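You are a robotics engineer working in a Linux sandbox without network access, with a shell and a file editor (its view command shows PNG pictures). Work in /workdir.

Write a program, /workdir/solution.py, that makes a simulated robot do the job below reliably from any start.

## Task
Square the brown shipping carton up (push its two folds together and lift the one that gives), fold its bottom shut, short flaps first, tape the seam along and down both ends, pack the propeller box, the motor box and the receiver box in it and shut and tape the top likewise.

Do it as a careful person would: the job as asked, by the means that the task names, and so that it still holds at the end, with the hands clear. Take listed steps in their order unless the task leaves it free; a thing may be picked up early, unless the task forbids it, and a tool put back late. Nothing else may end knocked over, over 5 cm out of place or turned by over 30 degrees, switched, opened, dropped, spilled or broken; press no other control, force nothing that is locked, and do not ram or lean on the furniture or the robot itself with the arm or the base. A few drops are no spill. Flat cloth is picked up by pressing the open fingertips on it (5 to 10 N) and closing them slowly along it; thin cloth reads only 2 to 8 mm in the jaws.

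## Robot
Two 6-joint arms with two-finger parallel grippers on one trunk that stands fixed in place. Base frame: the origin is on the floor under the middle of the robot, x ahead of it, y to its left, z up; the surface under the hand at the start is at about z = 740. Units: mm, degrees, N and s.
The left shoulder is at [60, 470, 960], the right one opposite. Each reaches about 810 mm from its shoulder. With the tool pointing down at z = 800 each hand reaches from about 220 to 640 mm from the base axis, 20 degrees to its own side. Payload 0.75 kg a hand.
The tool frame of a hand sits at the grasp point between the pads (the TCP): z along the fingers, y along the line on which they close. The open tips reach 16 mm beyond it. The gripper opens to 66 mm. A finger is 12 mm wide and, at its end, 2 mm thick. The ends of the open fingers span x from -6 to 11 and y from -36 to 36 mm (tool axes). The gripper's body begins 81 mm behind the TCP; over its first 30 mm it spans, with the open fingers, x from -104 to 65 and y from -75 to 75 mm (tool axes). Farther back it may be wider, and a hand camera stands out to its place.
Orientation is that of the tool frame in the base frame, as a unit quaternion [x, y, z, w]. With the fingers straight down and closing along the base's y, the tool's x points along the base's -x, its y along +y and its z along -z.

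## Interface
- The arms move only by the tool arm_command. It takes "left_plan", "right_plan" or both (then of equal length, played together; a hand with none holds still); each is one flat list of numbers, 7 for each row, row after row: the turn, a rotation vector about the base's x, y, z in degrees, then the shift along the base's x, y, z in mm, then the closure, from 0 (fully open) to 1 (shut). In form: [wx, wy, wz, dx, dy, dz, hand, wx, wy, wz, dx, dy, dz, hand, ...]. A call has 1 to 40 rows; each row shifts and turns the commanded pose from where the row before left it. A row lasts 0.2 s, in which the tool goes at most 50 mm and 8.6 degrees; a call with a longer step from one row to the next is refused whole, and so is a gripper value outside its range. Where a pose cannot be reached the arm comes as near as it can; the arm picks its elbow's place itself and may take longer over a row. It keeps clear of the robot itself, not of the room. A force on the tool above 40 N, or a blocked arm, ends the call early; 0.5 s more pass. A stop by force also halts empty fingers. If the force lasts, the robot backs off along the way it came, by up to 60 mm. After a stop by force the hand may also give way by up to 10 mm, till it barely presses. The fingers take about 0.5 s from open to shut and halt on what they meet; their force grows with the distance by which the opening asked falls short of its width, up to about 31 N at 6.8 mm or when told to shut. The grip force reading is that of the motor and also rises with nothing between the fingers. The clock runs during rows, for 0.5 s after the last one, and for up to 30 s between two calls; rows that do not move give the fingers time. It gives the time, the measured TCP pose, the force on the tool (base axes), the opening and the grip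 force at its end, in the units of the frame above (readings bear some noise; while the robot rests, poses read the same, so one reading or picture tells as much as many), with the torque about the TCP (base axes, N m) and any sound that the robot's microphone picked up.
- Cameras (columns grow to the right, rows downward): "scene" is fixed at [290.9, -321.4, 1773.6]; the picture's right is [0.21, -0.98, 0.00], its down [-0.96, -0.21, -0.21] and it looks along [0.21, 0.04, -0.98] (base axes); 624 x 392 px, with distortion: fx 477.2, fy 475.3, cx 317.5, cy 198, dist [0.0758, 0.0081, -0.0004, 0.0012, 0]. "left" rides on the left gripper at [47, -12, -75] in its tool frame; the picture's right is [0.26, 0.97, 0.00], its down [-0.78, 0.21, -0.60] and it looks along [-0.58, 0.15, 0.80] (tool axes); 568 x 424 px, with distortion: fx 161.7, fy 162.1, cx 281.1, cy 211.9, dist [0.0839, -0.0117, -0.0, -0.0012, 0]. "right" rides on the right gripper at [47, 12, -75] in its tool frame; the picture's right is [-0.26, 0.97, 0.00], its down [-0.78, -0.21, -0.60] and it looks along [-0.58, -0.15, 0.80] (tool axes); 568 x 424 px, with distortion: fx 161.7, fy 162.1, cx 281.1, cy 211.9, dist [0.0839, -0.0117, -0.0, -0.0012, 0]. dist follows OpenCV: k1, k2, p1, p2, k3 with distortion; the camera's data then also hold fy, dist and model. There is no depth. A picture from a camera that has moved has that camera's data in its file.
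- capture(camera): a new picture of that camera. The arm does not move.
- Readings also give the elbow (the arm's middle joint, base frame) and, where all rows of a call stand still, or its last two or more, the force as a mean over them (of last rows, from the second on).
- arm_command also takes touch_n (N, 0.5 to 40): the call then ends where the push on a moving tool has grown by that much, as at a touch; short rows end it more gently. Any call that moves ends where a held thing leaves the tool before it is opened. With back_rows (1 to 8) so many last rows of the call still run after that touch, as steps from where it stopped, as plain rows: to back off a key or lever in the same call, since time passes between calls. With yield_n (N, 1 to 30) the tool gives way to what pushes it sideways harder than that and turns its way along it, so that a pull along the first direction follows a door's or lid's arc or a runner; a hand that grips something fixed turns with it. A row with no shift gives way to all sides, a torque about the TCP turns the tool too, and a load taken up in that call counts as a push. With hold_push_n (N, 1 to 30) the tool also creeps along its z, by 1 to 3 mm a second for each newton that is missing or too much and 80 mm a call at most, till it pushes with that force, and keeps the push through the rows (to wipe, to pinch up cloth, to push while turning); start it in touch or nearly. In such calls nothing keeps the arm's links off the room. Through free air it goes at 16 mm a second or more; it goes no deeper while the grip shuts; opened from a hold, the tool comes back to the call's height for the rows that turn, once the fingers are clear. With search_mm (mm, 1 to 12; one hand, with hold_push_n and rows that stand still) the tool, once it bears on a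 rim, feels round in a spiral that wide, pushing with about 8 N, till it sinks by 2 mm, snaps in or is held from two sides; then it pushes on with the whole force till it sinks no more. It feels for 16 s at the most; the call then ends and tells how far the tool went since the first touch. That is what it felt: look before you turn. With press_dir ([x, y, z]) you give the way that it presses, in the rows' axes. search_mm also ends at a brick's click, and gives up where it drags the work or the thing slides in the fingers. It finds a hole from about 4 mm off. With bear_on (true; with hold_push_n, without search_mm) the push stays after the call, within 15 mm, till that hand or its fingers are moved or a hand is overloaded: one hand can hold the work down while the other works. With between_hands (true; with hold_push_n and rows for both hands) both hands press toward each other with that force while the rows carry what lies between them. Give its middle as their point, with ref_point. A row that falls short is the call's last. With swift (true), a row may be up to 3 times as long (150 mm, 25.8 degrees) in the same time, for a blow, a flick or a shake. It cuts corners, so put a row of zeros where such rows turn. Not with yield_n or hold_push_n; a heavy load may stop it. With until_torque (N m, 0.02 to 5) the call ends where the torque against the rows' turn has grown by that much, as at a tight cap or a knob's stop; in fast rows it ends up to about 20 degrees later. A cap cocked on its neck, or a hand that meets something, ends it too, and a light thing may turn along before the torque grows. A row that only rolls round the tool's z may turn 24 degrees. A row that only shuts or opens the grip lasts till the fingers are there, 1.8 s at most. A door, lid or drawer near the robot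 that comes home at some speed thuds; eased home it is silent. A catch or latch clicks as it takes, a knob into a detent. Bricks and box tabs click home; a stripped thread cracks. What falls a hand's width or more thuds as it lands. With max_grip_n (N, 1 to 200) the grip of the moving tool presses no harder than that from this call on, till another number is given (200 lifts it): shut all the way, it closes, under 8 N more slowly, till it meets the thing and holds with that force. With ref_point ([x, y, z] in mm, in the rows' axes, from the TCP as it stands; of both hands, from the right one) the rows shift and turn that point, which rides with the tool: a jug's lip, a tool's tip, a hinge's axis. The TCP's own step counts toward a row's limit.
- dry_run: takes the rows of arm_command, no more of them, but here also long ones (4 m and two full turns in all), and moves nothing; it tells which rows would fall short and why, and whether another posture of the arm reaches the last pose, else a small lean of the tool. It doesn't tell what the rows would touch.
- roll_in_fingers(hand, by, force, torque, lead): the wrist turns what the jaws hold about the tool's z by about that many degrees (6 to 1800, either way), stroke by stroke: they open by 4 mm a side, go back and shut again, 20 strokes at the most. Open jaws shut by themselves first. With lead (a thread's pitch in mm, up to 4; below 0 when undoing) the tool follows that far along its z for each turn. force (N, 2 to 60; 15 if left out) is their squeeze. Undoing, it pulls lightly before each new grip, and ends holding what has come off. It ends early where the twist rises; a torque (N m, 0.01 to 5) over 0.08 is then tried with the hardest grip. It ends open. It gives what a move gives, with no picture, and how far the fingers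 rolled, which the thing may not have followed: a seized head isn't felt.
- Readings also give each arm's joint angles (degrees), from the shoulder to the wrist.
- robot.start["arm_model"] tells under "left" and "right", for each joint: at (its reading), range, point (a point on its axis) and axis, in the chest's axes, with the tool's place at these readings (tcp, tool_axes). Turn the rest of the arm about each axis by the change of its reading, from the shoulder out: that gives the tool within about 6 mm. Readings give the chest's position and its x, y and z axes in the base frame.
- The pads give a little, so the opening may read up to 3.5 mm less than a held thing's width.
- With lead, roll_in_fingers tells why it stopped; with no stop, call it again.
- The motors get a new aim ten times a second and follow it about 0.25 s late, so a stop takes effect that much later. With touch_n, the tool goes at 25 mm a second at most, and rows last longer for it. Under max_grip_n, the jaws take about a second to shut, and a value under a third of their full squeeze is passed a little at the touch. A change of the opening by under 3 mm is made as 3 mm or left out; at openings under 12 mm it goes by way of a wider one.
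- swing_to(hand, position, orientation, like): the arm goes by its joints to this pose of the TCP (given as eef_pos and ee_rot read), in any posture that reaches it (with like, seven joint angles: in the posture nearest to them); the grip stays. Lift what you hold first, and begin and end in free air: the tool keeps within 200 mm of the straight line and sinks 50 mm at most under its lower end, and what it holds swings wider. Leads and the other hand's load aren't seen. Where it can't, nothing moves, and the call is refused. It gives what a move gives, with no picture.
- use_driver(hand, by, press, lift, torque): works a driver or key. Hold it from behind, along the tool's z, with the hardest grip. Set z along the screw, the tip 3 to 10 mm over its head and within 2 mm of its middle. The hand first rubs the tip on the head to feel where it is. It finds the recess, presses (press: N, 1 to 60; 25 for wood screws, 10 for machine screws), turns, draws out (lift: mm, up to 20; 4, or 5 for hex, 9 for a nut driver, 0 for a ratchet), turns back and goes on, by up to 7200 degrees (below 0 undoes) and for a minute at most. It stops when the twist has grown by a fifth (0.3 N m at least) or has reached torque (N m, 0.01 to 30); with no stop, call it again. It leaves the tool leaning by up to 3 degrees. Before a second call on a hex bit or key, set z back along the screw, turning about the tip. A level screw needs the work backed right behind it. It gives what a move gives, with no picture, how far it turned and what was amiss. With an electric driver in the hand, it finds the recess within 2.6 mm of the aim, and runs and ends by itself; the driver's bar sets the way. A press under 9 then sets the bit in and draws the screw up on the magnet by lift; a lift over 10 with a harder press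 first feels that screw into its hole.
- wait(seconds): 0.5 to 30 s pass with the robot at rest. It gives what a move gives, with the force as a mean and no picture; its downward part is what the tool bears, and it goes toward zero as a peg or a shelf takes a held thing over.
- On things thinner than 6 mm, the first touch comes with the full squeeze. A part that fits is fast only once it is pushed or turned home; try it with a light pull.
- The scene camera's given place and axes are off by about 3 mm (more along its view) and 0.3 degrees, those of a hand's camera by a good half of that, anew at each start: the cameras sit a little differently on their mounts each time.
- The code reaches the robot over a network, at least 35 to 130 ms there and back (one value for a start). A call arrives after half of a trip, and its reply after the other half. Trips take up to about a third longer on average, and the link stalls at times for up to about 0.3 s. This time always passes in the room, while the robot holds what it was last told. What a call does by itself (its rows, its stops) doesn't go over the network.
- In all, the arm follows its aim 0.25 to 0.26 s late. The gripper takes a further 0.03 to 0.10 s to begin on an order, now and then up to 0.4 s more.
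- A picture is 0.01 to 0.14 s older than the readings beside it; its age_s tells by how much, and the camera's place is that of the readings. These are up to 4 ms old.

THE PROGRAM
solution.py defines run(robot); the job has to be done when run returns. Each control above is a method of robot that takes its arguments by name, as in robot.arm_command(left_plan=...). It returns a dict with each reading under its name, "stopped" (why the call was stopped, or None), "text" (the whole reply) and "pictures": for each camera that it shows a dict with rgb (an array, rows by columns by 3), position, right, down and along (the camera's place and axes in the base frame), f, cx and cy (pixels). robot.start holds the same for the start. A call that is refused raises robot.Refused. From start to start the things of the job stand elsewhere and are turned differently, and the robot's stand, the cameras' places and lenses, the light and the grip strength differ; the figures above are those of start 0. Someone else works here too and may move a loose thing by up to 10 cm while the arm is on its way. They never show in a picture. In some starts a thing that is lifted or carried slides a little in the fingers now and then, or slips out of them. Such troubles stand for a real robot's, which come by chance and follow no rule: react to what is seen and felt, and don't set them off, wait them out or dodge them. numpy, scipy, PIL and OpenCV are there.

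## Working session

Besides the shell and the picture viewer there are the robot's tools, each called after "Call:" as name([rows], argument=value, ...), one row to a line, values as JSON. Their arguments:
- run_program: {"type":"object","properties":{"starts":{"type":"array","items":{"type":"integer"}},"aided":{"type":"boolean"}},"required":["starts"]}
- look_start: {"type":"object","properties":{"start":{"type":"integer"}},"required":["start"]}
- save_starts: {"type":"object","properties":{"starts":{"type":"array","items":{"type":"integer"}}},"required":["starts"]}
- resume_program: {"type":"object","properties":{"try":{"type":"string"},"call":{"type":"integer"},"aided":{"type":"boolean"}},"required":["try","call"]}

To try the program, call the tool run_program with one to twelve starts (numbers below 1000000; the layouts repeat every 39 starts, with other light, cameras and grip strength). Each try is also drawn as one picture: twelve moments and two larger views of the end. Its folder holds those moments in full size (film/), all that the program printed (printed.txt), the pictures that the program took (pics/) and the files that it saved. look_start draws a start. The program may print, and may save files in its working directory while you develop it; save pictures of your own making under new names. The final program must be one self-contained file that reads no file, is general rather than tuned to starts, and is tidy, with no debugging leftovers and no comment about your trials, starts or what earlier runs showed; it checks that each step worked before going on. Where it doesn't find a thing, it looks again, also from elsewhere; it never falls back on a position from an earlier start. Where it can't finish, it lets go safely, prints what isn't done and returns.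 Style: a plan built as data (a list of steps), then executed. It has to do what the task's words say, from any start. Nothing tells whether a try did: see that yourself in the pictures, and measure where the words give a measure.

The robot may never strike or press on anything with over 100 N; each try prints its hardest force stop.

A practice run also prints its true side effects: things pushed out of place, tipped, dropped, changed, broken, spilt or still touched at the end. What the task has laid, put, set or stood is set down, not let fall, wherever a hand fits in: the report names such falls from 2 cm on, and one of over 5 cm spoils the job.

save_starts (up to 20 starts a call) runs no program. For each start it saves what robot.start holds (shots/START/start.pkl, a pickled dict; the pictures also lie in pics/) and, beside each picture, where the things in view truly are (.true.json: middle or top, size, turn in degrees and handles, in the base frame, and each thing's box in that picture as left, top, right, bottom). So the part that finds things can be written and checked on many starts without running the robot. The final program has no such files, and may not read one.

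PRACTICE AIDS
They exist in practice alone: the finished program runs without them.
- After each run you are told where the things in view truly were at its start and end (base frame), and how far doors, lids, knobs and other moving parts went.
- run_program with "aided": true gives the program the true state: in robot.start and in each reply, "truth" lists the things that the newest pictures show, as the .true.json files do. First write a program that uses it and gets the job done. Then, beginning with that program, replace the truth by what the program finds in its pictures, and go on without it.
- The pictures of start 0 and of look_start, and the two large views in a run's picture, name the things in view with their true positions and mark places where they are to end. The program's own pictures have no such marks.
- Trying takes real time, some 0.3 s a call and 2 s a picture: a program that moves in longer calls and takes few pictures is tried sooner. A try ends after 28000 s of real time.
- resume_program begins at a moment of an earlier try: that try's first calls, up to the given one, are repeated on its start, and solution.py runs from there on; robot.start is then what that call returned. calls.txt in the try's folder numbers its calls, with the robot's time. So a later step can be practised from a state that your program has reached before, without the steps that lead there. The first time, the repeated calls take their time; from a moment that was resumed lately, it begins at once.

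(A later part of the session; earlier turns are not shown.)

```bash
cd /workdir; ls; cat solution.py; cat dev/core.py
```

```text
dev
pics
runs
shots
solution.py
start0
v
import sys; sys.path.insert(0,'/workdir/dev')
from rig import *; from job import *
def run(robot):
    play(robot,Job,[('push_folds',(377,-67,-125,82,0,0,-23,0)),('fold_flaps',True,132),('fold_flaps',False,92)],'041_start31/108.pkl')
import math

import cv2
import numpy as np
from scipy.optimize import least_squares
from scipy.spatial.transform import Rotation

A = np.array
X, Y, Z = np.eye(3)
norm = np.linalg.norm
TABLE = 740.0
HANDS = ("left", "right")


class Trouble(Exception):
    """A step did not work."""


# ---------------------------------------------------------------- geometry

def unit(v):
    return A(v, float) / norm(v)


def level(v):
    return unit(v * A([1, 1, 0]))


def cs(deg):
    return math.cos(math.radians(deg)), math.sin(math.radians(deg))


def wrap(deg, period=360):
    return (deg + period / 2) % period - period / 2


def turn(vector):
    return Rotation.from_rotvec(np.radians(vector)).as_matrix()


def rotvec(R):
    return np.degrees(Rotation.from_matrix(R).as_rotvec())


def heading(deg):
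    return A([*cs(deg), 0])


def bearing(v):
    return math.degrees(math.atan2(v[1], v[0]))


def at(p, z):
    return A([p[0], p[1], z], float)


def tool(z, y):
    """Tool axes with the fingers along z, closing as nearly as possible along y."""
    z = unit(z)
    y = unit(y - z * (y @ z))
    return np.column_stack([np.cross(y, z), y, z])


def lowest(R, width=66):
    """How far the fingertips reach below the grasp point."""
    return -min(R[2] @ [x, y * (width / 2 + 3), 16] for x in (-3, 10) for y in (-1, 1))


def leaning(toward, lean, y):
    """Tool axes that point down, the tips swung by lean toward a level direction."""
    k, s = cs(lean)
    return tool(s * toward - k * Z, y)


# ---------------------------------------------------------------- arms

SHOULDER = {"left": A([60, 470, 960.0]), "right": A([60, -470, 960.0])}
UPPER_ARM, FOREARM, HAND, TIP, SPAN = A([59.5, 0, 300]), 300.0, 199.8, 16.0, 66.0
LIMITS = A([[-175, -104, 2, -175, -105, -175], [175, 70, 178, 175, 126, 175]])
FRICTION = A([0.12, 0.58, 0.47, 0.22, 0.25, 0.18])
SAG = A([0, 0.7, 0.5, 0, 0, 0])
COMPLIANCE = A([0.8, 0.22, 0.26, 1.2, 0.4, 1.2])
NO_PUSH = np.zeros(3)


def forward(hand, q):
    upper = turn(Z * q[0]) @ turn(Y * q[1])
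    fore = upper @ turn(Y * q[2])
    R = fore @ turn(Z * q[3]) @ turn(Y * q[4]) @ turn(Z * q[5])
    return SHOULDER[hand] + upper @ UPPER_ARM + FOREARM * fore[:, 2] + HAND * R[:, 2], R


def inverse(hand, p, R, near=None):
    """Joint angles for a pose (wrist bent down, or nearest to near); None if out of reach."""
    w = p - HAND * R[:, 2] - SHOULDER[hand]
    d, up = norm(w), norm(UPPER_ARM)
    if not 100 < d < up + FOREARM - 1:
        return None
    crank = math.atan2(UPPER_ARM[0], UPPER_ARM[2])
    pitch = math.atan2(norm(w[:2]), w[2]) - math.acos((up ** 2 + d * d - FOREARM ** 2) / (2 * up * d))
    elbow = math.pi - math.acos((up ** 2 + FOREARM ** 2 - d * d) / (2 * up * FOREARM))
    arm = np.degrees([math.atan2(w[1], w[0]), pitch - crank, elbow + crank])
    M = (turn(Z * arm[0]) @ turn(Y * (arm[1] + arm[2]))).T @ R
    wrist = np.degrees([math.atan2(M[1, 2], M[0, 2]), math.acos(np.clip(M[2, 2], -1, 1)),
                        math.atan2(M[2, 1], -M[2, 0])])
    flipped = wrap(wrist * [1, -1, 1] + [180, 0, 180])
    if near is not None and abs(wrap(flipped - near[3:])).sum() < abs(wrap(wrist - near[3:])).sum():
        wrist = flipped
    return np.r_[arm, wrist]


def give(hand, q, push):
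    """By how many degrees the joints give when the hand exerts this force."""
    if not push.any():
        return np.zeros(6)
    p = forward(hand, q)[0]
    return COMPLIANCE * A([(forward(hand, q + step)[0] - p) @ push for step in np.eye(6)]) / math.radians(1000)


def ease(hand, p, R):
    """Degrees by which a pose keeps clear of the joint limits and of a straight wrist."""
    q = inverse(hand, p, R)
    if q is None:
        return -99
    return min(*(q - LIMITS[0]), *(LIMITS[1] - q), q[2] - 25, q[4] - 8, 150 - abs(q[3]))


class Arm:
    """One arm: its readings, and the rows that lead it to a pose despite sag and joint friction."""
    push = NO_PUSH

    def __init__(self, hand, reply):
        self.hand, self.offset = hand, np.zeros(6)
        self.read(reply)
        self.sag, self.side, self.grip, self.push = SAG.copy(), np.zeros(6), 0.0, NO_PUSH
        self.command = forward(hand, self.q - SAG)
        self.aim, self.goal = self.q, (self.p, self.R)

    def read(self, reply):
        hand = self.hand
        self.width, self.force = reply[hand + "_width"], A(reply[hand + "_wrist_force"])
        joints = A(reply[hand + "_joint angles"])[[0, 1, 3, 4, 5, 6]]
        if hand == "left":
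            joints = joints * [-1, 1, 1, -1, 1, -1]
        q = inverse(hand, A(reply[hand + "_eef_pos"]), Rotation.from_quat(reply[hand + "_ee_rot"]).as_matrix(), joints)
        self.q = (joints if q is None else q) + self.offset
        self.p, self.R = forward(hand, self.q)

    def correct(self, by):
        """Take into account that the joints truly stand by this much beyond their readings."""
        self.offset, self.q, self.aim = self.offset + by, self.q + by, self.aim + by
        self.goal = self.p, self.R = forward(self.hand, self.q)

    def solve(self, p, R, near):
        q = inverse(self.hand, p, R, near)
        if q is None or (q < LIMITS[0]).any() or (q > LIMITS[1]).any():
            raise Trouble(f"the {self.hand} hand cannot reach {p.round()}")
        return q

    def line(self, q0, p, R, steps):
        """Joint angles along the straight way from q0 to a pose."""
        p0, R0 = forward(self.hand, q0)
        way = [q0]
        for t in np.arange(1, steps + 1) / steps:
            way.append(self.solve(p0 + t * (p - p0), turn(t * rotvec(R @ R0.T)) @ R0, way[-1]))
            if abs(way[-1] - way[-2]).max() > 60:
                raise Trouble(f"the {self.hand} wrist would whip round near {p.round()}")
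        return way[1:]

    def row(self, q, grip, push):
        loaded = q + give(self.hand, q, push)
        self.side = np.clip(self.side + (loaded - self.aim - give(self.hand, self.aim, self.push)) / 0.08, -1, 1)
        self.aim, self.grip, self.push = q, grip, push
        (p0, R0), (p, R) = self.command, forward(self.hand, loaded - self.offset - self.sag + FRICTION * self.side)
        self.command = p, R
        return [*rotvec(R @ R0.T), *(p - p0), grip]

    def learn(self):
        """After a move through free air: take what is left of the error for sag."""
        gain = 0.5 if norm(self.p - self.goal[0]) < 6 else 0.85
        self.sag += gain * wrap(self.q - self.aim) * (abs(self.side) > 0.9)
        if abs(self.q[4]) < 15:
            self.sag[[3, 5]] = 0
        self.aim = self.q

    def halt(self):
        self.command, self.goal = forward(self.hand, self.q - self.offset), (self.p, self.R)
        self.aim, self.side, self.push = self.q, np.zeros(6), NO_PUSH


class Body:
    """Both arms. A waypoint is (position, axes, closure, force to exert); None keeps what the one before had."""

    def __init__(self, robot):
        self.robot = robot
        self.arms = {hand: Arm(hand, robot.start) for hand in HANDS}

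    def __getitem__(self, hand):
        return self.arms[hand]

    def rows(self, plans, speed, by_joints):
        count = max(map(len, plans.values()))
        state = {hand: (self[hand].aim, *self[hand].goal, self[hand].grip, self[hand].push) for hand in plans}
        ways = {hand: [] for hand in plans}
        for i in range(count):
            targets, steps = {}, 1
            for hand, plan in plans.items():
                q0, *old = state[hand]
                new = (*plan[min(i, len(plan) - 1)], None, None, None)
                p, R, grip, push = targets[hand] = [o if n is None else n for o, n in zip(old, new)]
                poses = [forward(hand, q0), (p, R)]
                steps = max(steps, math.ceil(norm(push - old[3]) / 5))
                if by_joints:
                    poses = [forward(hand, q) for q in np.linspace(q0, self[hand].solve(p, R, None), 9)]
                for (p0, R0), (p1, R1) in zip(poses, poses[1:]):
                    need = max(norm(p1 - p0) / speed, norm(rotvec(R1 @ R0.T)) / min(6.5, 1.5 + speed / 4))
                    steps = max(steps, math.ceil(need * (len(poses) - 1) - 1e-3))
            for hand, (p, R, grip, push) in targets.items():
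                arm, (q0, *_, push0) = self[hand], state[hand]
                way = np.linspace(q0, arm.solve(p, R, None), steps + 1)[1:] if by_joints else arm.line(q0, p, R, steps)
                ways[hand] += [(q, grip, f) for q, f in zip(way, np.linspace(push0, push, steps + 1)[1:])]
                state[hand] = way[-1], p, R, grip, push
        for hand in plans:
            self[hand].goal = state[hand][1:3]
        return {hand: [self[hand].row(*step) for step in way] for hand, way in ways.items()}

    def move(self, speed=36, hold=0, by_joints=False, free=False, **plans):
        """Play waypoints at speed mm a row. Returns False if the robot stopped short."""
        rows = self.rows({h: p if isinstance(p, list) else [p] for h, p in plans.items()}, speed, by_joints)
        for hand in rows:
            rows[hand] += [[0] * 6 + [self[hand].grip]] * hold
        for first in range(0, len(rows[hand]), 40):
            reply = self.robot.arm_command(
                **{h + "_plan": [float(v) for row in r[first:first + 40] for v in row] for h, r in rows.items()})
            if reply["stopped"]:
                break
        for hand, arm in self.arms.items():
            arm.read(reply)
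            if reply["stopped"]:
                arm.halt()
            elif hand in rows and free:
                arm.learn()
        self.log(reply, plans)
        return not reply["stopped"]

    def log(self, reply, plans): pass

    def go(self, within=2.5, **how):
        """Move through free air and make up for what is left of the error."""
        if not self.move(free=True, **how):
            raise Trouble("a hand met something on its way")
        for _ in range(2):
            off = {h: (None,) for h in HANDS if h in how and norm(self[h].p - self[h].goal[0]) > within}
            if off:
                self.move(speed=3, free=True, **off)

    def shift(self, hand, by, grip=None, push=None):
        """The waypoint that lies by a step from the hand's last one."""
        return self[hand].goal[0] + by, None, grip, push
```

```bash
cd /workdir; cat dev/job.py; cat dev/rig.py
```

```text
import sys; sys.path.insert(0,'/workdir/dev')
from eye import *

SIDE = {"left": 1, "right": -1}
AWAY = {hand: (A([250, 400 * SIDE[hand], 1040.0]), leaning(X, 10, Y)) for hand in HANDS}


def survey_poses(hand, middle, gaze, count=5):
    """Poses on the hand's own side that show it the flat carton, with the wrist set as differently as may be."""
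    rng, options = np.random.default_rng(0), []
    while len(options) < 40:
        p = rng.uniform([250, 140, 900], [390, 240, 990]) * [1, SIDE[hand], 1] + max(middle[1], -230) * Y
        toward = turn(Z * rng.uniform(-60, 60)) @ level(middle - SHOULDER[hand])
        R = leaning(toward, rng.uniform(0, 55), turn(Z * rng.uniform(-100, 100)) @ np.cross(Z, toward))
        if R @ gaze @ unit(middle - p) > 0.87 and ease(hand, p, R) > 12:
            options.append((inverse(hand, p, R), p, R))
    chosen = options[:1]
    while len(chosen) < count:
        chosen.append(max(options, key=lambda o: min(norm((o[0] - c[0]) * [2, 2, 2, 1, 2, 0.7]) for c in chosen)))
    return [pose[1:] for pose in sorted(chosen, key=lambda c: c[0][5])]


def stance(yaw, swing, lean, roll):
    """Tool axes that point down, leaning toward the bearing yaw + swing, with the camera on the side yaw + roll."""
    return turn(lean * heading(yaw + swing - 90)) @ tool(-Z, heading(yaw + roll - 90))


def pressing(hand, spot):
    """Pose in which both open fingertips stand on a spot, leaning no more than the reach asks."""
    toward = level(spot - SHOULDER[hand])
    options = []
    for lean in range(0, 60, 5):
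        R = leaning(toward, lean, np.cross(Z, toward))
        p = at(spot - TIP * R[:, 2], spot[2] + lowest(R))
        options.append((min(ease(hand, p, R), 12) - lean / 100, p, R))
    return max(options, key=lambda option: option[0])[1:]


def flap_grip(hinge, axes, outward, bend, fan, reach):
    """Pose for pinching a long bottom flap; outward is +1 for the back one and -1 for the front one."""
    u, n, h = axes.T
    k, s = cs(bend)
    along, normal = -k * n + outward * s * h, s * n + outward * k * h
    k, s = cs(fan)
    return hinge + reach * along, tool(-k * along - outward * s * u, -normal)


class Job:
    upright = False
    BACK_AT, FRONT_AT, BACK_FAN, FRONT_FAN, REACH = 175, 88, 4, 28, 78

    def __init__(self, robot):
        self.robot, self.body = robot, Body(robot)
        self.eyes = Eyes(robot, self.body)

    def see_blank(self):
        flat = find_blank(self.eyes.look())
        print('   blank', flat, self.robot.truth.get('c', {}).get('centre'), self.robot.truth.get('c', {}).get('yaw'))
        return flat

    def calibrate(self):
        body, eyes = self.body, self.eyes
        scene = eyes.look()
        flat = find_blank(scene)
        middle = at(flat, TABLE) + SHORT / 2 * heading(flat[2])
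        shots = {hand: [] for hand in HANDS}
        for left, right in zip(*(survey_poses(hand, middle, eyes.mounts[hand][1][:, 2]) for hand in HANDS)):
            body.go(left=left, right=right, by_joints=True, within=99)
            for hand in HANDS:
                shots[hand].append((eyes.look(hand), body[hand].q))
        eyes.calibrate(scene, shots, flat)

    def opening_grips(self, x, y, yaw, rise, lift, angle, back_bend, front_bend, pull):
        axes = carton_axes(yaw, rise)
        u, n, h = axes.T
        k, s = cs(angle)
        across = SHORT * (k * u + s * h)
        origin = at(A([x, y, 0]) - across / 2, TABLE + lift + (HINGE_LONG + FLAP) * cs(rise)[1])
        hinge = origin - HINGE_LONG * n
        front = flap_grip(hinge + self.FRONT_AT * u + 2 * h, axes, -1, front_bend, self.FRONT_FAN, self.REACH)
        back = flap_grip(hinge + (self.BACK_AT - SHORT) * u + across + 5 * h, axes, 1, back_bend, self.BACK_FAN, self.REACH)
        force = pull * (k * h - s * u)
        return (*front, None, -force), (*back, None, force)

    def catch_flap(self):
        body = self.body
        flat = self.see_blank()
        origin, axes = at(flat, TABLE), carton_axes(flat[2])
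        u, n, _ = axes.T
        spot, hold = pressing("left", origin + 125 * u + 15 * n + 12 * Z)
        hinge = origin + self.BACK_AT * u - HINGE_LONG * n + 11 * Z
        R = flap_grip(hinge, axes, 1, 62, self.BACK_FAN, 0)[1]
        near_tip = TIP * R[:, 2] + SPAN / 2 * R[:, 1]
        start = at(hinge - (FLAP + 7) * n - near_tip, TABLE + lowest(R))
        body.go(left=(spot + 90 * Z, hold, 0), right=(start + 110 * Z, R, 0), by_joints=True, within=9)
        body.go(left=(spot + 10 * Z,), right=(start + 10 * Z,), within=4)
        body.move(left=[(spot,), (spot, None, None, -15 * Z)], right=(start,), speed=6)
        start[2] = body["right"].p[2]
        body.move(left=(None, None, None, -15 * Z - 2 * n),
                  right=[(start + 2 * Z,), (start + 8 * n + 3.5 * Z,), (start + 10 * n + 5 * Z, None, None, 3 * n)], speed=4)
        self.robot.tr('right')
        for bend, depth in ((10, 6), (25, 8), (40, 10), (55, 12), (66, 14)):
            k, s = cs(bend)
            edge = hinge + FLAP * (s * Z - k * n)
            push = 2.5 * (k * n - s * Z) + min(4, bend / 7) * (k * Z + s * n)
            body.move(left=(None, None, None, -15 * Z - (push @ n) * n), right=(edge + depth * R[:, 2] - near_tip, None, None, push), speed=9)
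            self.robot.tr('right')
        p, R = flap_grip(hinge, axes, 1, 62, self.BACK_FAN, self.REACH)
        body.move(right=(p, R, 1), speed=9, hold=2)
        self.robot.tr('right', 'scene')
        if body["right"].width < 1.5:
            raise Trouble("the flap slipped off the finger")

    def pull_open(self):
        body = self.body
        back_off = level(SHOULDER["left"] - body["left"].p)
        body.move(left=[body.shift("left", 0, None, NO_PUSH), body.shift("left", 30 * Z + 30 * back_off),
                        body.shift("left", 150 * Z + 130 * back_off)], right=body.shift("right", 0, None, NO_PUSH))
        (p, R, *_), back = self.opening_grips(345, -85, -88, 45, 2, 2, 42, 0, 0)
        body.go(left=(p - 150 * R[:, 2], R, 0.45), by_joints=True, within=9)
        body.go(right=back, speed=20)
        body.go(left=(p - 55 * R[:, 2], R, 0.45))
        body.go(left=(p,), speed=12)
        body.move(left=(None, None, 1), hold=3)
        self.robot.tr('left')
        stages = [self.opening_grips(*stage) for stage in (
            (338, -82, -92, 50, 10, 10, 35, 0, 1), (335, -80, -97, 55, 16, 20, 30, 0, 2), (335, -80, -105, 64, 20, 33, 27, 3, 3),
            (335, -80, -112, 72, 20, 45, 25, 5, 3), (340, -75, -121, 82, 20, 58, 22, 8, 3), (350, -70, -131, 90, 18, 75, 20, 10, 3),
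            (360, -65, -142, 90, 18, 92, 20, 12, 3), (365, -60, -148, 90, 18, 104, 20, 12, 3), (370, -55, -140, 90, 16, 88, 20, 6, 1),
            (375, -50, -131, 90, 12, 74, 20, 2, 0), (375, -50, -131, 90, 1, 74, 20, 2, 0))]
        for part in (stages[:8], stages[8:]):
            body.move(left=[front for front, _ in part], right=[back for _, back in part], speed=12)
            self.robot.tr()
        body.move(left=(None, None, 0.5), right=(None, None, 0.5), hold=3)
        body.move(**{hand: body.shift(hand, -60 * body[hand].R[:, 2]) for hand in HANDS}, speed=15)
        body.go(**AWAY, by_joints=True, within=99)
        self.robot.tr()

    def see_carton(self, guess, spread=(20, 20, 8, 10, 8, 8, 8, 8)):
        fit = match(standing, guess, spread, [(self.eyes.look(), 0, 0)], windows=(20, 14, 10, 6, 4, 3, 2))
        print('   carton', fit.values, round(fit.share, 2))
        self.carton = fit.values
        return fit.values

    def fold_grips(self, middle, diagonal, angle, depth, width, push):
        k, s = cs(angle)
        across = A([LONG + SHORT * k, SHORT * s])
        e, bisector = heading(diagonal), heading(diagonal - bearing(across) + angle / 2)
        grips = {}
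        for hand, side in SIDE.items():
            R = leaning(side * bisector, 65, np.cross(side * bisector, Z))
            tips = at(middle, TABLE + FLAP + HINGE_LONG) - side * (e * norm(across) / 2 - depth * bisector)
            grips[hand] = tips - TIP * R[:, 2], R, 1 - width / SPAN, side * push * e
        return grips

    def push_folds(self, guess=(375, -50, -131, 66, 0, 0, -23, 0), end=(350, 30, -95)):
        body, end, goal = self.body, A(end, float), 131
        self.see_carton(A(guess, float))
        for attempt in range(4):
            x, y, yaw, rest = self.carton[:4]
            if rest > 88:
                break
            k, s = cs(rest)
            start = A([x, y, yaw + bearing([LONG + SHORT * k, SHORT * s])])
            width = 24 + (rest - 63) * 0.6
            if attempt == 0:
                body.go(**self.fold_grips(start, start[2], rest, -45, width, 0), by_joints=True, within=5)
            body.go(**self.fold_grips(start, start[2], rest, -8, width, 0), speed=15, within=3)
            stages = []
            for share in np.linspace(0, 1, 6):
                angle = rest + share * (goal - rest)
                k, s = cs(angle)
                force = min(550, 16 * (angle - rest)) * math.hypot(LONG + SHORT * k, SHORT * s) / (LONG * SHORT * s)
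                k, s = cs(angle / 2)
                reach, place = width / 2 / cs(rest / 2)[1] + share, start + share * (end - start)
                stages.append(self.fold_grips(place, place[2], angle, reach * k - 8, 2 * reach * s, force))
            body.move(**{hand: [stage[hand] for stage in stages] for hand in HANDS}, speed=8)
            self.robot.tr()
            body.move(**self.fold_grips(end, end[2], 88, -10, 48, 0), speed=10)
            body.go(**self.fold_grips(end, end[2], 88, -45, 48, 0), speed=20, within=99)
            self.robot.tr()
            goal += (90 - self.see_carton(A([*end[:2], end[2] - 35, 88, *self.carton[4:]]))[3]) / 0.9
        body.go(**AWAY, by_joints=True, within=99)

    def fold_flaps(self, short, goal):
        body = self.body
        x, y, yaw, _, *flaps = self.carton
        middle = A([x, y, TABLE + HINGE_LONG + (0 if self.upright else FLAP)])
        u, h = heading(yaw), heading(yaw + 90)
        ways = {}
        for hand, side in SIDE.items():
            if short:
                inward, reach, moment = side * u, 55, 290
                hinge = middle - inward * (LONG + BOARD) / 2 + HINGE_SHORT * Z + 5 * h
                R = stance(yaw, *{"left": (0, 25, 180), "right": (180, 25, 0)}[hand])
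            else:
                inward, reach, moment = side * h, 52, 400
                hinge = middle - inward * (SHORT + BOARD) / 2 + HINGE_LONG * Z
                R = stance(yaw, *{"left": (90, 28, 0), "right": (-110, 25, 0)}[hand])
            rest = flaps[(0 if hand == "left" else 2) - short]
            ways[hand] = []
            for bend, reach in ((min(rest, 0) - 12, 70), (0, 70), (15, 70), (30, 69), (45, 67), (65, 64), (85, 60), (105, 57), (goal, 55)):
                k, s = cs(min(bend, goal))
                normal = k * inward - s * Z
                tip = hinge + reach * (k * Z + s * inward) - 5 * normal
                ways[hand].append((tip - R @ [3.5, 0, TIP], R, 0 if short else 1, np.clip(bend / 35, 0, 1) * moment / reach * unit(normal - 0.7 * Z)))
        body.go(**{hand: (way[0][0] + 40 * Z, way[0][1], way[0][2]) for hand, way in ways.items()}, by_joints=True, within=9)
        body.go(**{hand: way[0] for hand, way in ways.items()}, speed=20)
        for part in (slice(1, 3), slice(3, 4), slice(4, 5), slice(5, 7), slice(7, 9)):
            body.move(**{hand: way[part] for hand, way in ways.items()}, speed=9)
            t = self.robot.tr()
            if type(self.robot.r).__name__ != 'Fake' and abs(t.get('c right wall', t.get('c left wall', {'now': 90}))['now'] - 90) > 25: raise Trouble('sheared')
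        body.move(**{hand: [way[6][:3] + (NO_PUSH,), (way[6][0] + 75 * Z,)] for hand, way in ways.items()}, speed=14)
        body.go(**AWAY, by_joints=True, within=99)
        self.robot.tr()
        self.see_carton(A([x, y, yaw, 90, *(55 * (not short) + f * short for f in flaps)]) * [1, 1, 1, 1, 1, 0, 1, 0] + [0, 0, 0, 0, 0, 90, 0, 90])
"""dev harness: logging, truth, resume, fake robot"""
import sys, os, pickle, traceback, time; sys.path.insert(0,'/workdir/dev')
import core
from core import *
import lib
np.set_printoptions(precision=1, suppress=True, linewidth=170)
def log(self,reply,plans):
    out=f"[{self.robot.n} {reply['time_s']:.0f}s] {(reply['stopped'] or '')[:60]}{[(k[:22],v) for k,v in reply.items() if 'reach' in k or 'short' in k or 'sound' in k or 'heard' in k] or ''}"
    for h in plans:
        a=self[h]; i=lambda v:' '.join('%.0f'%x for x in v)
        out+=f" {h[0].upper()} p[{i(a.p)}] e[{i(a.p-a.goal[0])}] r[{i(rotvec(a.R@a.goal[1].T))}] F[{i(a.force)}] w{a.width:.0f}"
    print(out.replace('-0 ','0 ').replace('-0]','0]'))
Body.log=log
class Count:
    def __init__(s,robot,n=0): s.r=robot; s.n=n; s.start=robot.start; s.Refused=robot.Refused; s.truth={}; s.note(s.start)
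    def note(s,r):
        for t in r.get('truth',[]) or []: s.truth[t['name'].replace('brown shipping carton','c').strip()]=t
    def __getattr__(s,k):
        if k.startswith('__'): raise AttributeError(k)
        def f(**kw):
            s.n+=1; r=getattr(s.r,k)(**kw); s.note(r); return r
        return f
    def __reduce__(s): return (int,(s.n,))
    def tr(s,*cams):
        if isinstance(s.r,Fake): return s.truth
        s.truth={}
        for c in cams or ('scene',): s.capture(camera=c)
        c=s.truth.get('c',{}); sh=lambda k:''.join(w[0] for w in k.split()).upper().replace('F','f',1) if k.startswith('front') else ''.join(w[0] for w in k.split()).upper()
        an={k[2:]:t['now'] for k,t in s.truth.items() if 'now' in t}
        print('    truth',*[c[k] for k in ('centre','yaw','tilt') if k in c],' '.join(f'{sh(k)}={v:.0f}' for k,v in sorted(an.items(),key=lambda kv:kv[0].split()[1:]+[kv[0]]) if abs(v)>1.5))
        for k in s.truth:
            if not k.startswith('c') and k not in ('red tape gun','leaflet','motor box','propeller box','receiver box'): print('    ',s.truth[k])
        return s.truth
class Fake:
    Refused=ValueError
    def __init__(s,start):
        s.start=pickle.load(open(f'/workdir/shots/{start}/start.pkl','rb')); s.t=0
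        import lay; s.start['truth']=list(lay.load(start).values())
        s.q={h:Arm(h,s.start).q for h in HANDS}; s.cmd={h:forward(h,s.q[h]-SAG) for h in HANDS}; s.w={h:66 for h in HANDS}; s.clear=None
        s.HP={h:{} for h in HANDS}
    def pts(s,h):
        w=int(s.w[h]/11+.5)*11
        if w not in s.HP[h]: s.HP[h][w]=lib.handpts(h,w)
        p,R=forward(h,s.q[h]); P=s.HP[h][w]; return p+P@R.T,P[:,2]<-12
    def reply(s):
        r={'stopped':None,'time_s':s.t,'pictures':s.start['pictures']}
        for h in HANDS:
            p,R=forward(h,s.q[h]); j=s.q[h]*([-1,1,1,-1,1,-1] if h=='left' else 1)
            r.update({h+'_eef_pos':p,h+'_ee_rot':Rotation.from_matrix(R).as_quat(),h+'_width':max(s.w[h],3.),h+'_wrist_force':[0,0,0],h+'_joint angles':np.insert(j,2,0)})
        return r
    def arm_command(s,**kw):
        pl={h:A(kw[h+'_plan']).reshape(-1,7) for h in HANDS if h+'_plan' in kw}; m=[999]*4; q6={h:999 for h in pl}
        for i in range(len(next(iter(pl.values())))):
            for h,P in pl.items():
                r=P[i]; assert norm(r[:3])<8.6 and norm(r[3:6])<50,r
                p,R=s.cmd[h]; s.cmd[h]=(p+r[3:6],turn(r[:3])@R); q=inverse(h,*s.cmd[h],s.q[h]); assert q is not None
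                q=q+SAG; d=q-s.q[h]; s.q[h]=s.q[h]+np.sign(d)*np.maximum(abs(d)-FRICTION,0); s.w[h]=66*(1-r[6]); q6[h]=min(q6[h],abs(q[4]))
            (a,ua),(b,ub)=s.pts('left'),s.pts('right'); both=np.vstack([a[ua],b[ub]])
            c=[lib.gap(a,b),np.maximum(both[:,0]-172,both[:,2]-835).min(),both[:,2].min()-740,999 if s.clear is None else lib.gap(both,s.clear)]
            m=np.minimum(m,c); s.t+=.2
        s.t+=.6
        print('        hh %.0f plat %.0f tab %.0f thing %.0f'%tuple(m),*[f'{h[0]}{s.q[h].round().astype(int)} q6>{q6[h]:.0f}' for h in pl])
        return s.reply()
    def capture(s,camera): return s.reply()
    def wait(s,seconds): s.t+=seconds; return s.reply()
def play(robot,Job,steps,state=None):
    """steps: list of (name, args...)"""
    if not isinstance(robot,Fake): sys.stdout=open('log.txt','w',buffering=1)
    if state:
        job=pickle.load(open('/workdir/runs/'+state,'rb')); rb=Count(robot,job.robot); job.robot=job.body.robot=job.eyes.robot=rb
    else: rb=Count(robot); job=Job(rb)
    for st in steps:
        st=st if isinstance(st,tuple) else (st,); name=st[0] if isinstance(st[0],str) else st[0].__name__
        print('==',name,*st[1:])
        try: getattr(job,st[0])(*st[1:]) if isinstance(st[0],str) else st[0](job,*st[1:])
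        except Exception: print(traceback.format_exc()[-700:]); break
        if not isinstance(robot,Fake): pickle.dump(job,open(f'{rb.n}.pkl','wb')); print('   saved',rb.n)
    return job
def draw(view,solids,error=np.zeros(6),found=None,sc=2):
    import eye
    im=cv2.resize(np.clip(view.rgb,0,255).astype(np.uint8)[:,:,::-1],None,fx=sc,fy=sc,interpolation=cv2.INTER_CUBIC)
    i,w,r=eye.rim(solids,4); P=np.einsum('ni,nij->nj',w,solids[i]); o=view.place+error[:3]
    ok=(eye.entry(solids,o,P-o)>0.995)&((P-o)@view.axes[:,2]>.4*norm(P-o,axis=1))
    for u in view.pixels(P[ok],error): cv2.circle(im,tuple(int(x) for x in (u+.5)*sc),0,(255,0,0),1)
    if found is not None:
        for u in found[1]: cv2.circle(im,tuple(int(x) for x in (u+.5)*sc),2,(0,0,255),-1)
    return im
def things(path):
    import json
    d=json.load(open(path)); d=d['things'] if isinstance(d,dict) else d
    return {t['name'].replace('brown shipping carton','c').strip():t for t in d}
```

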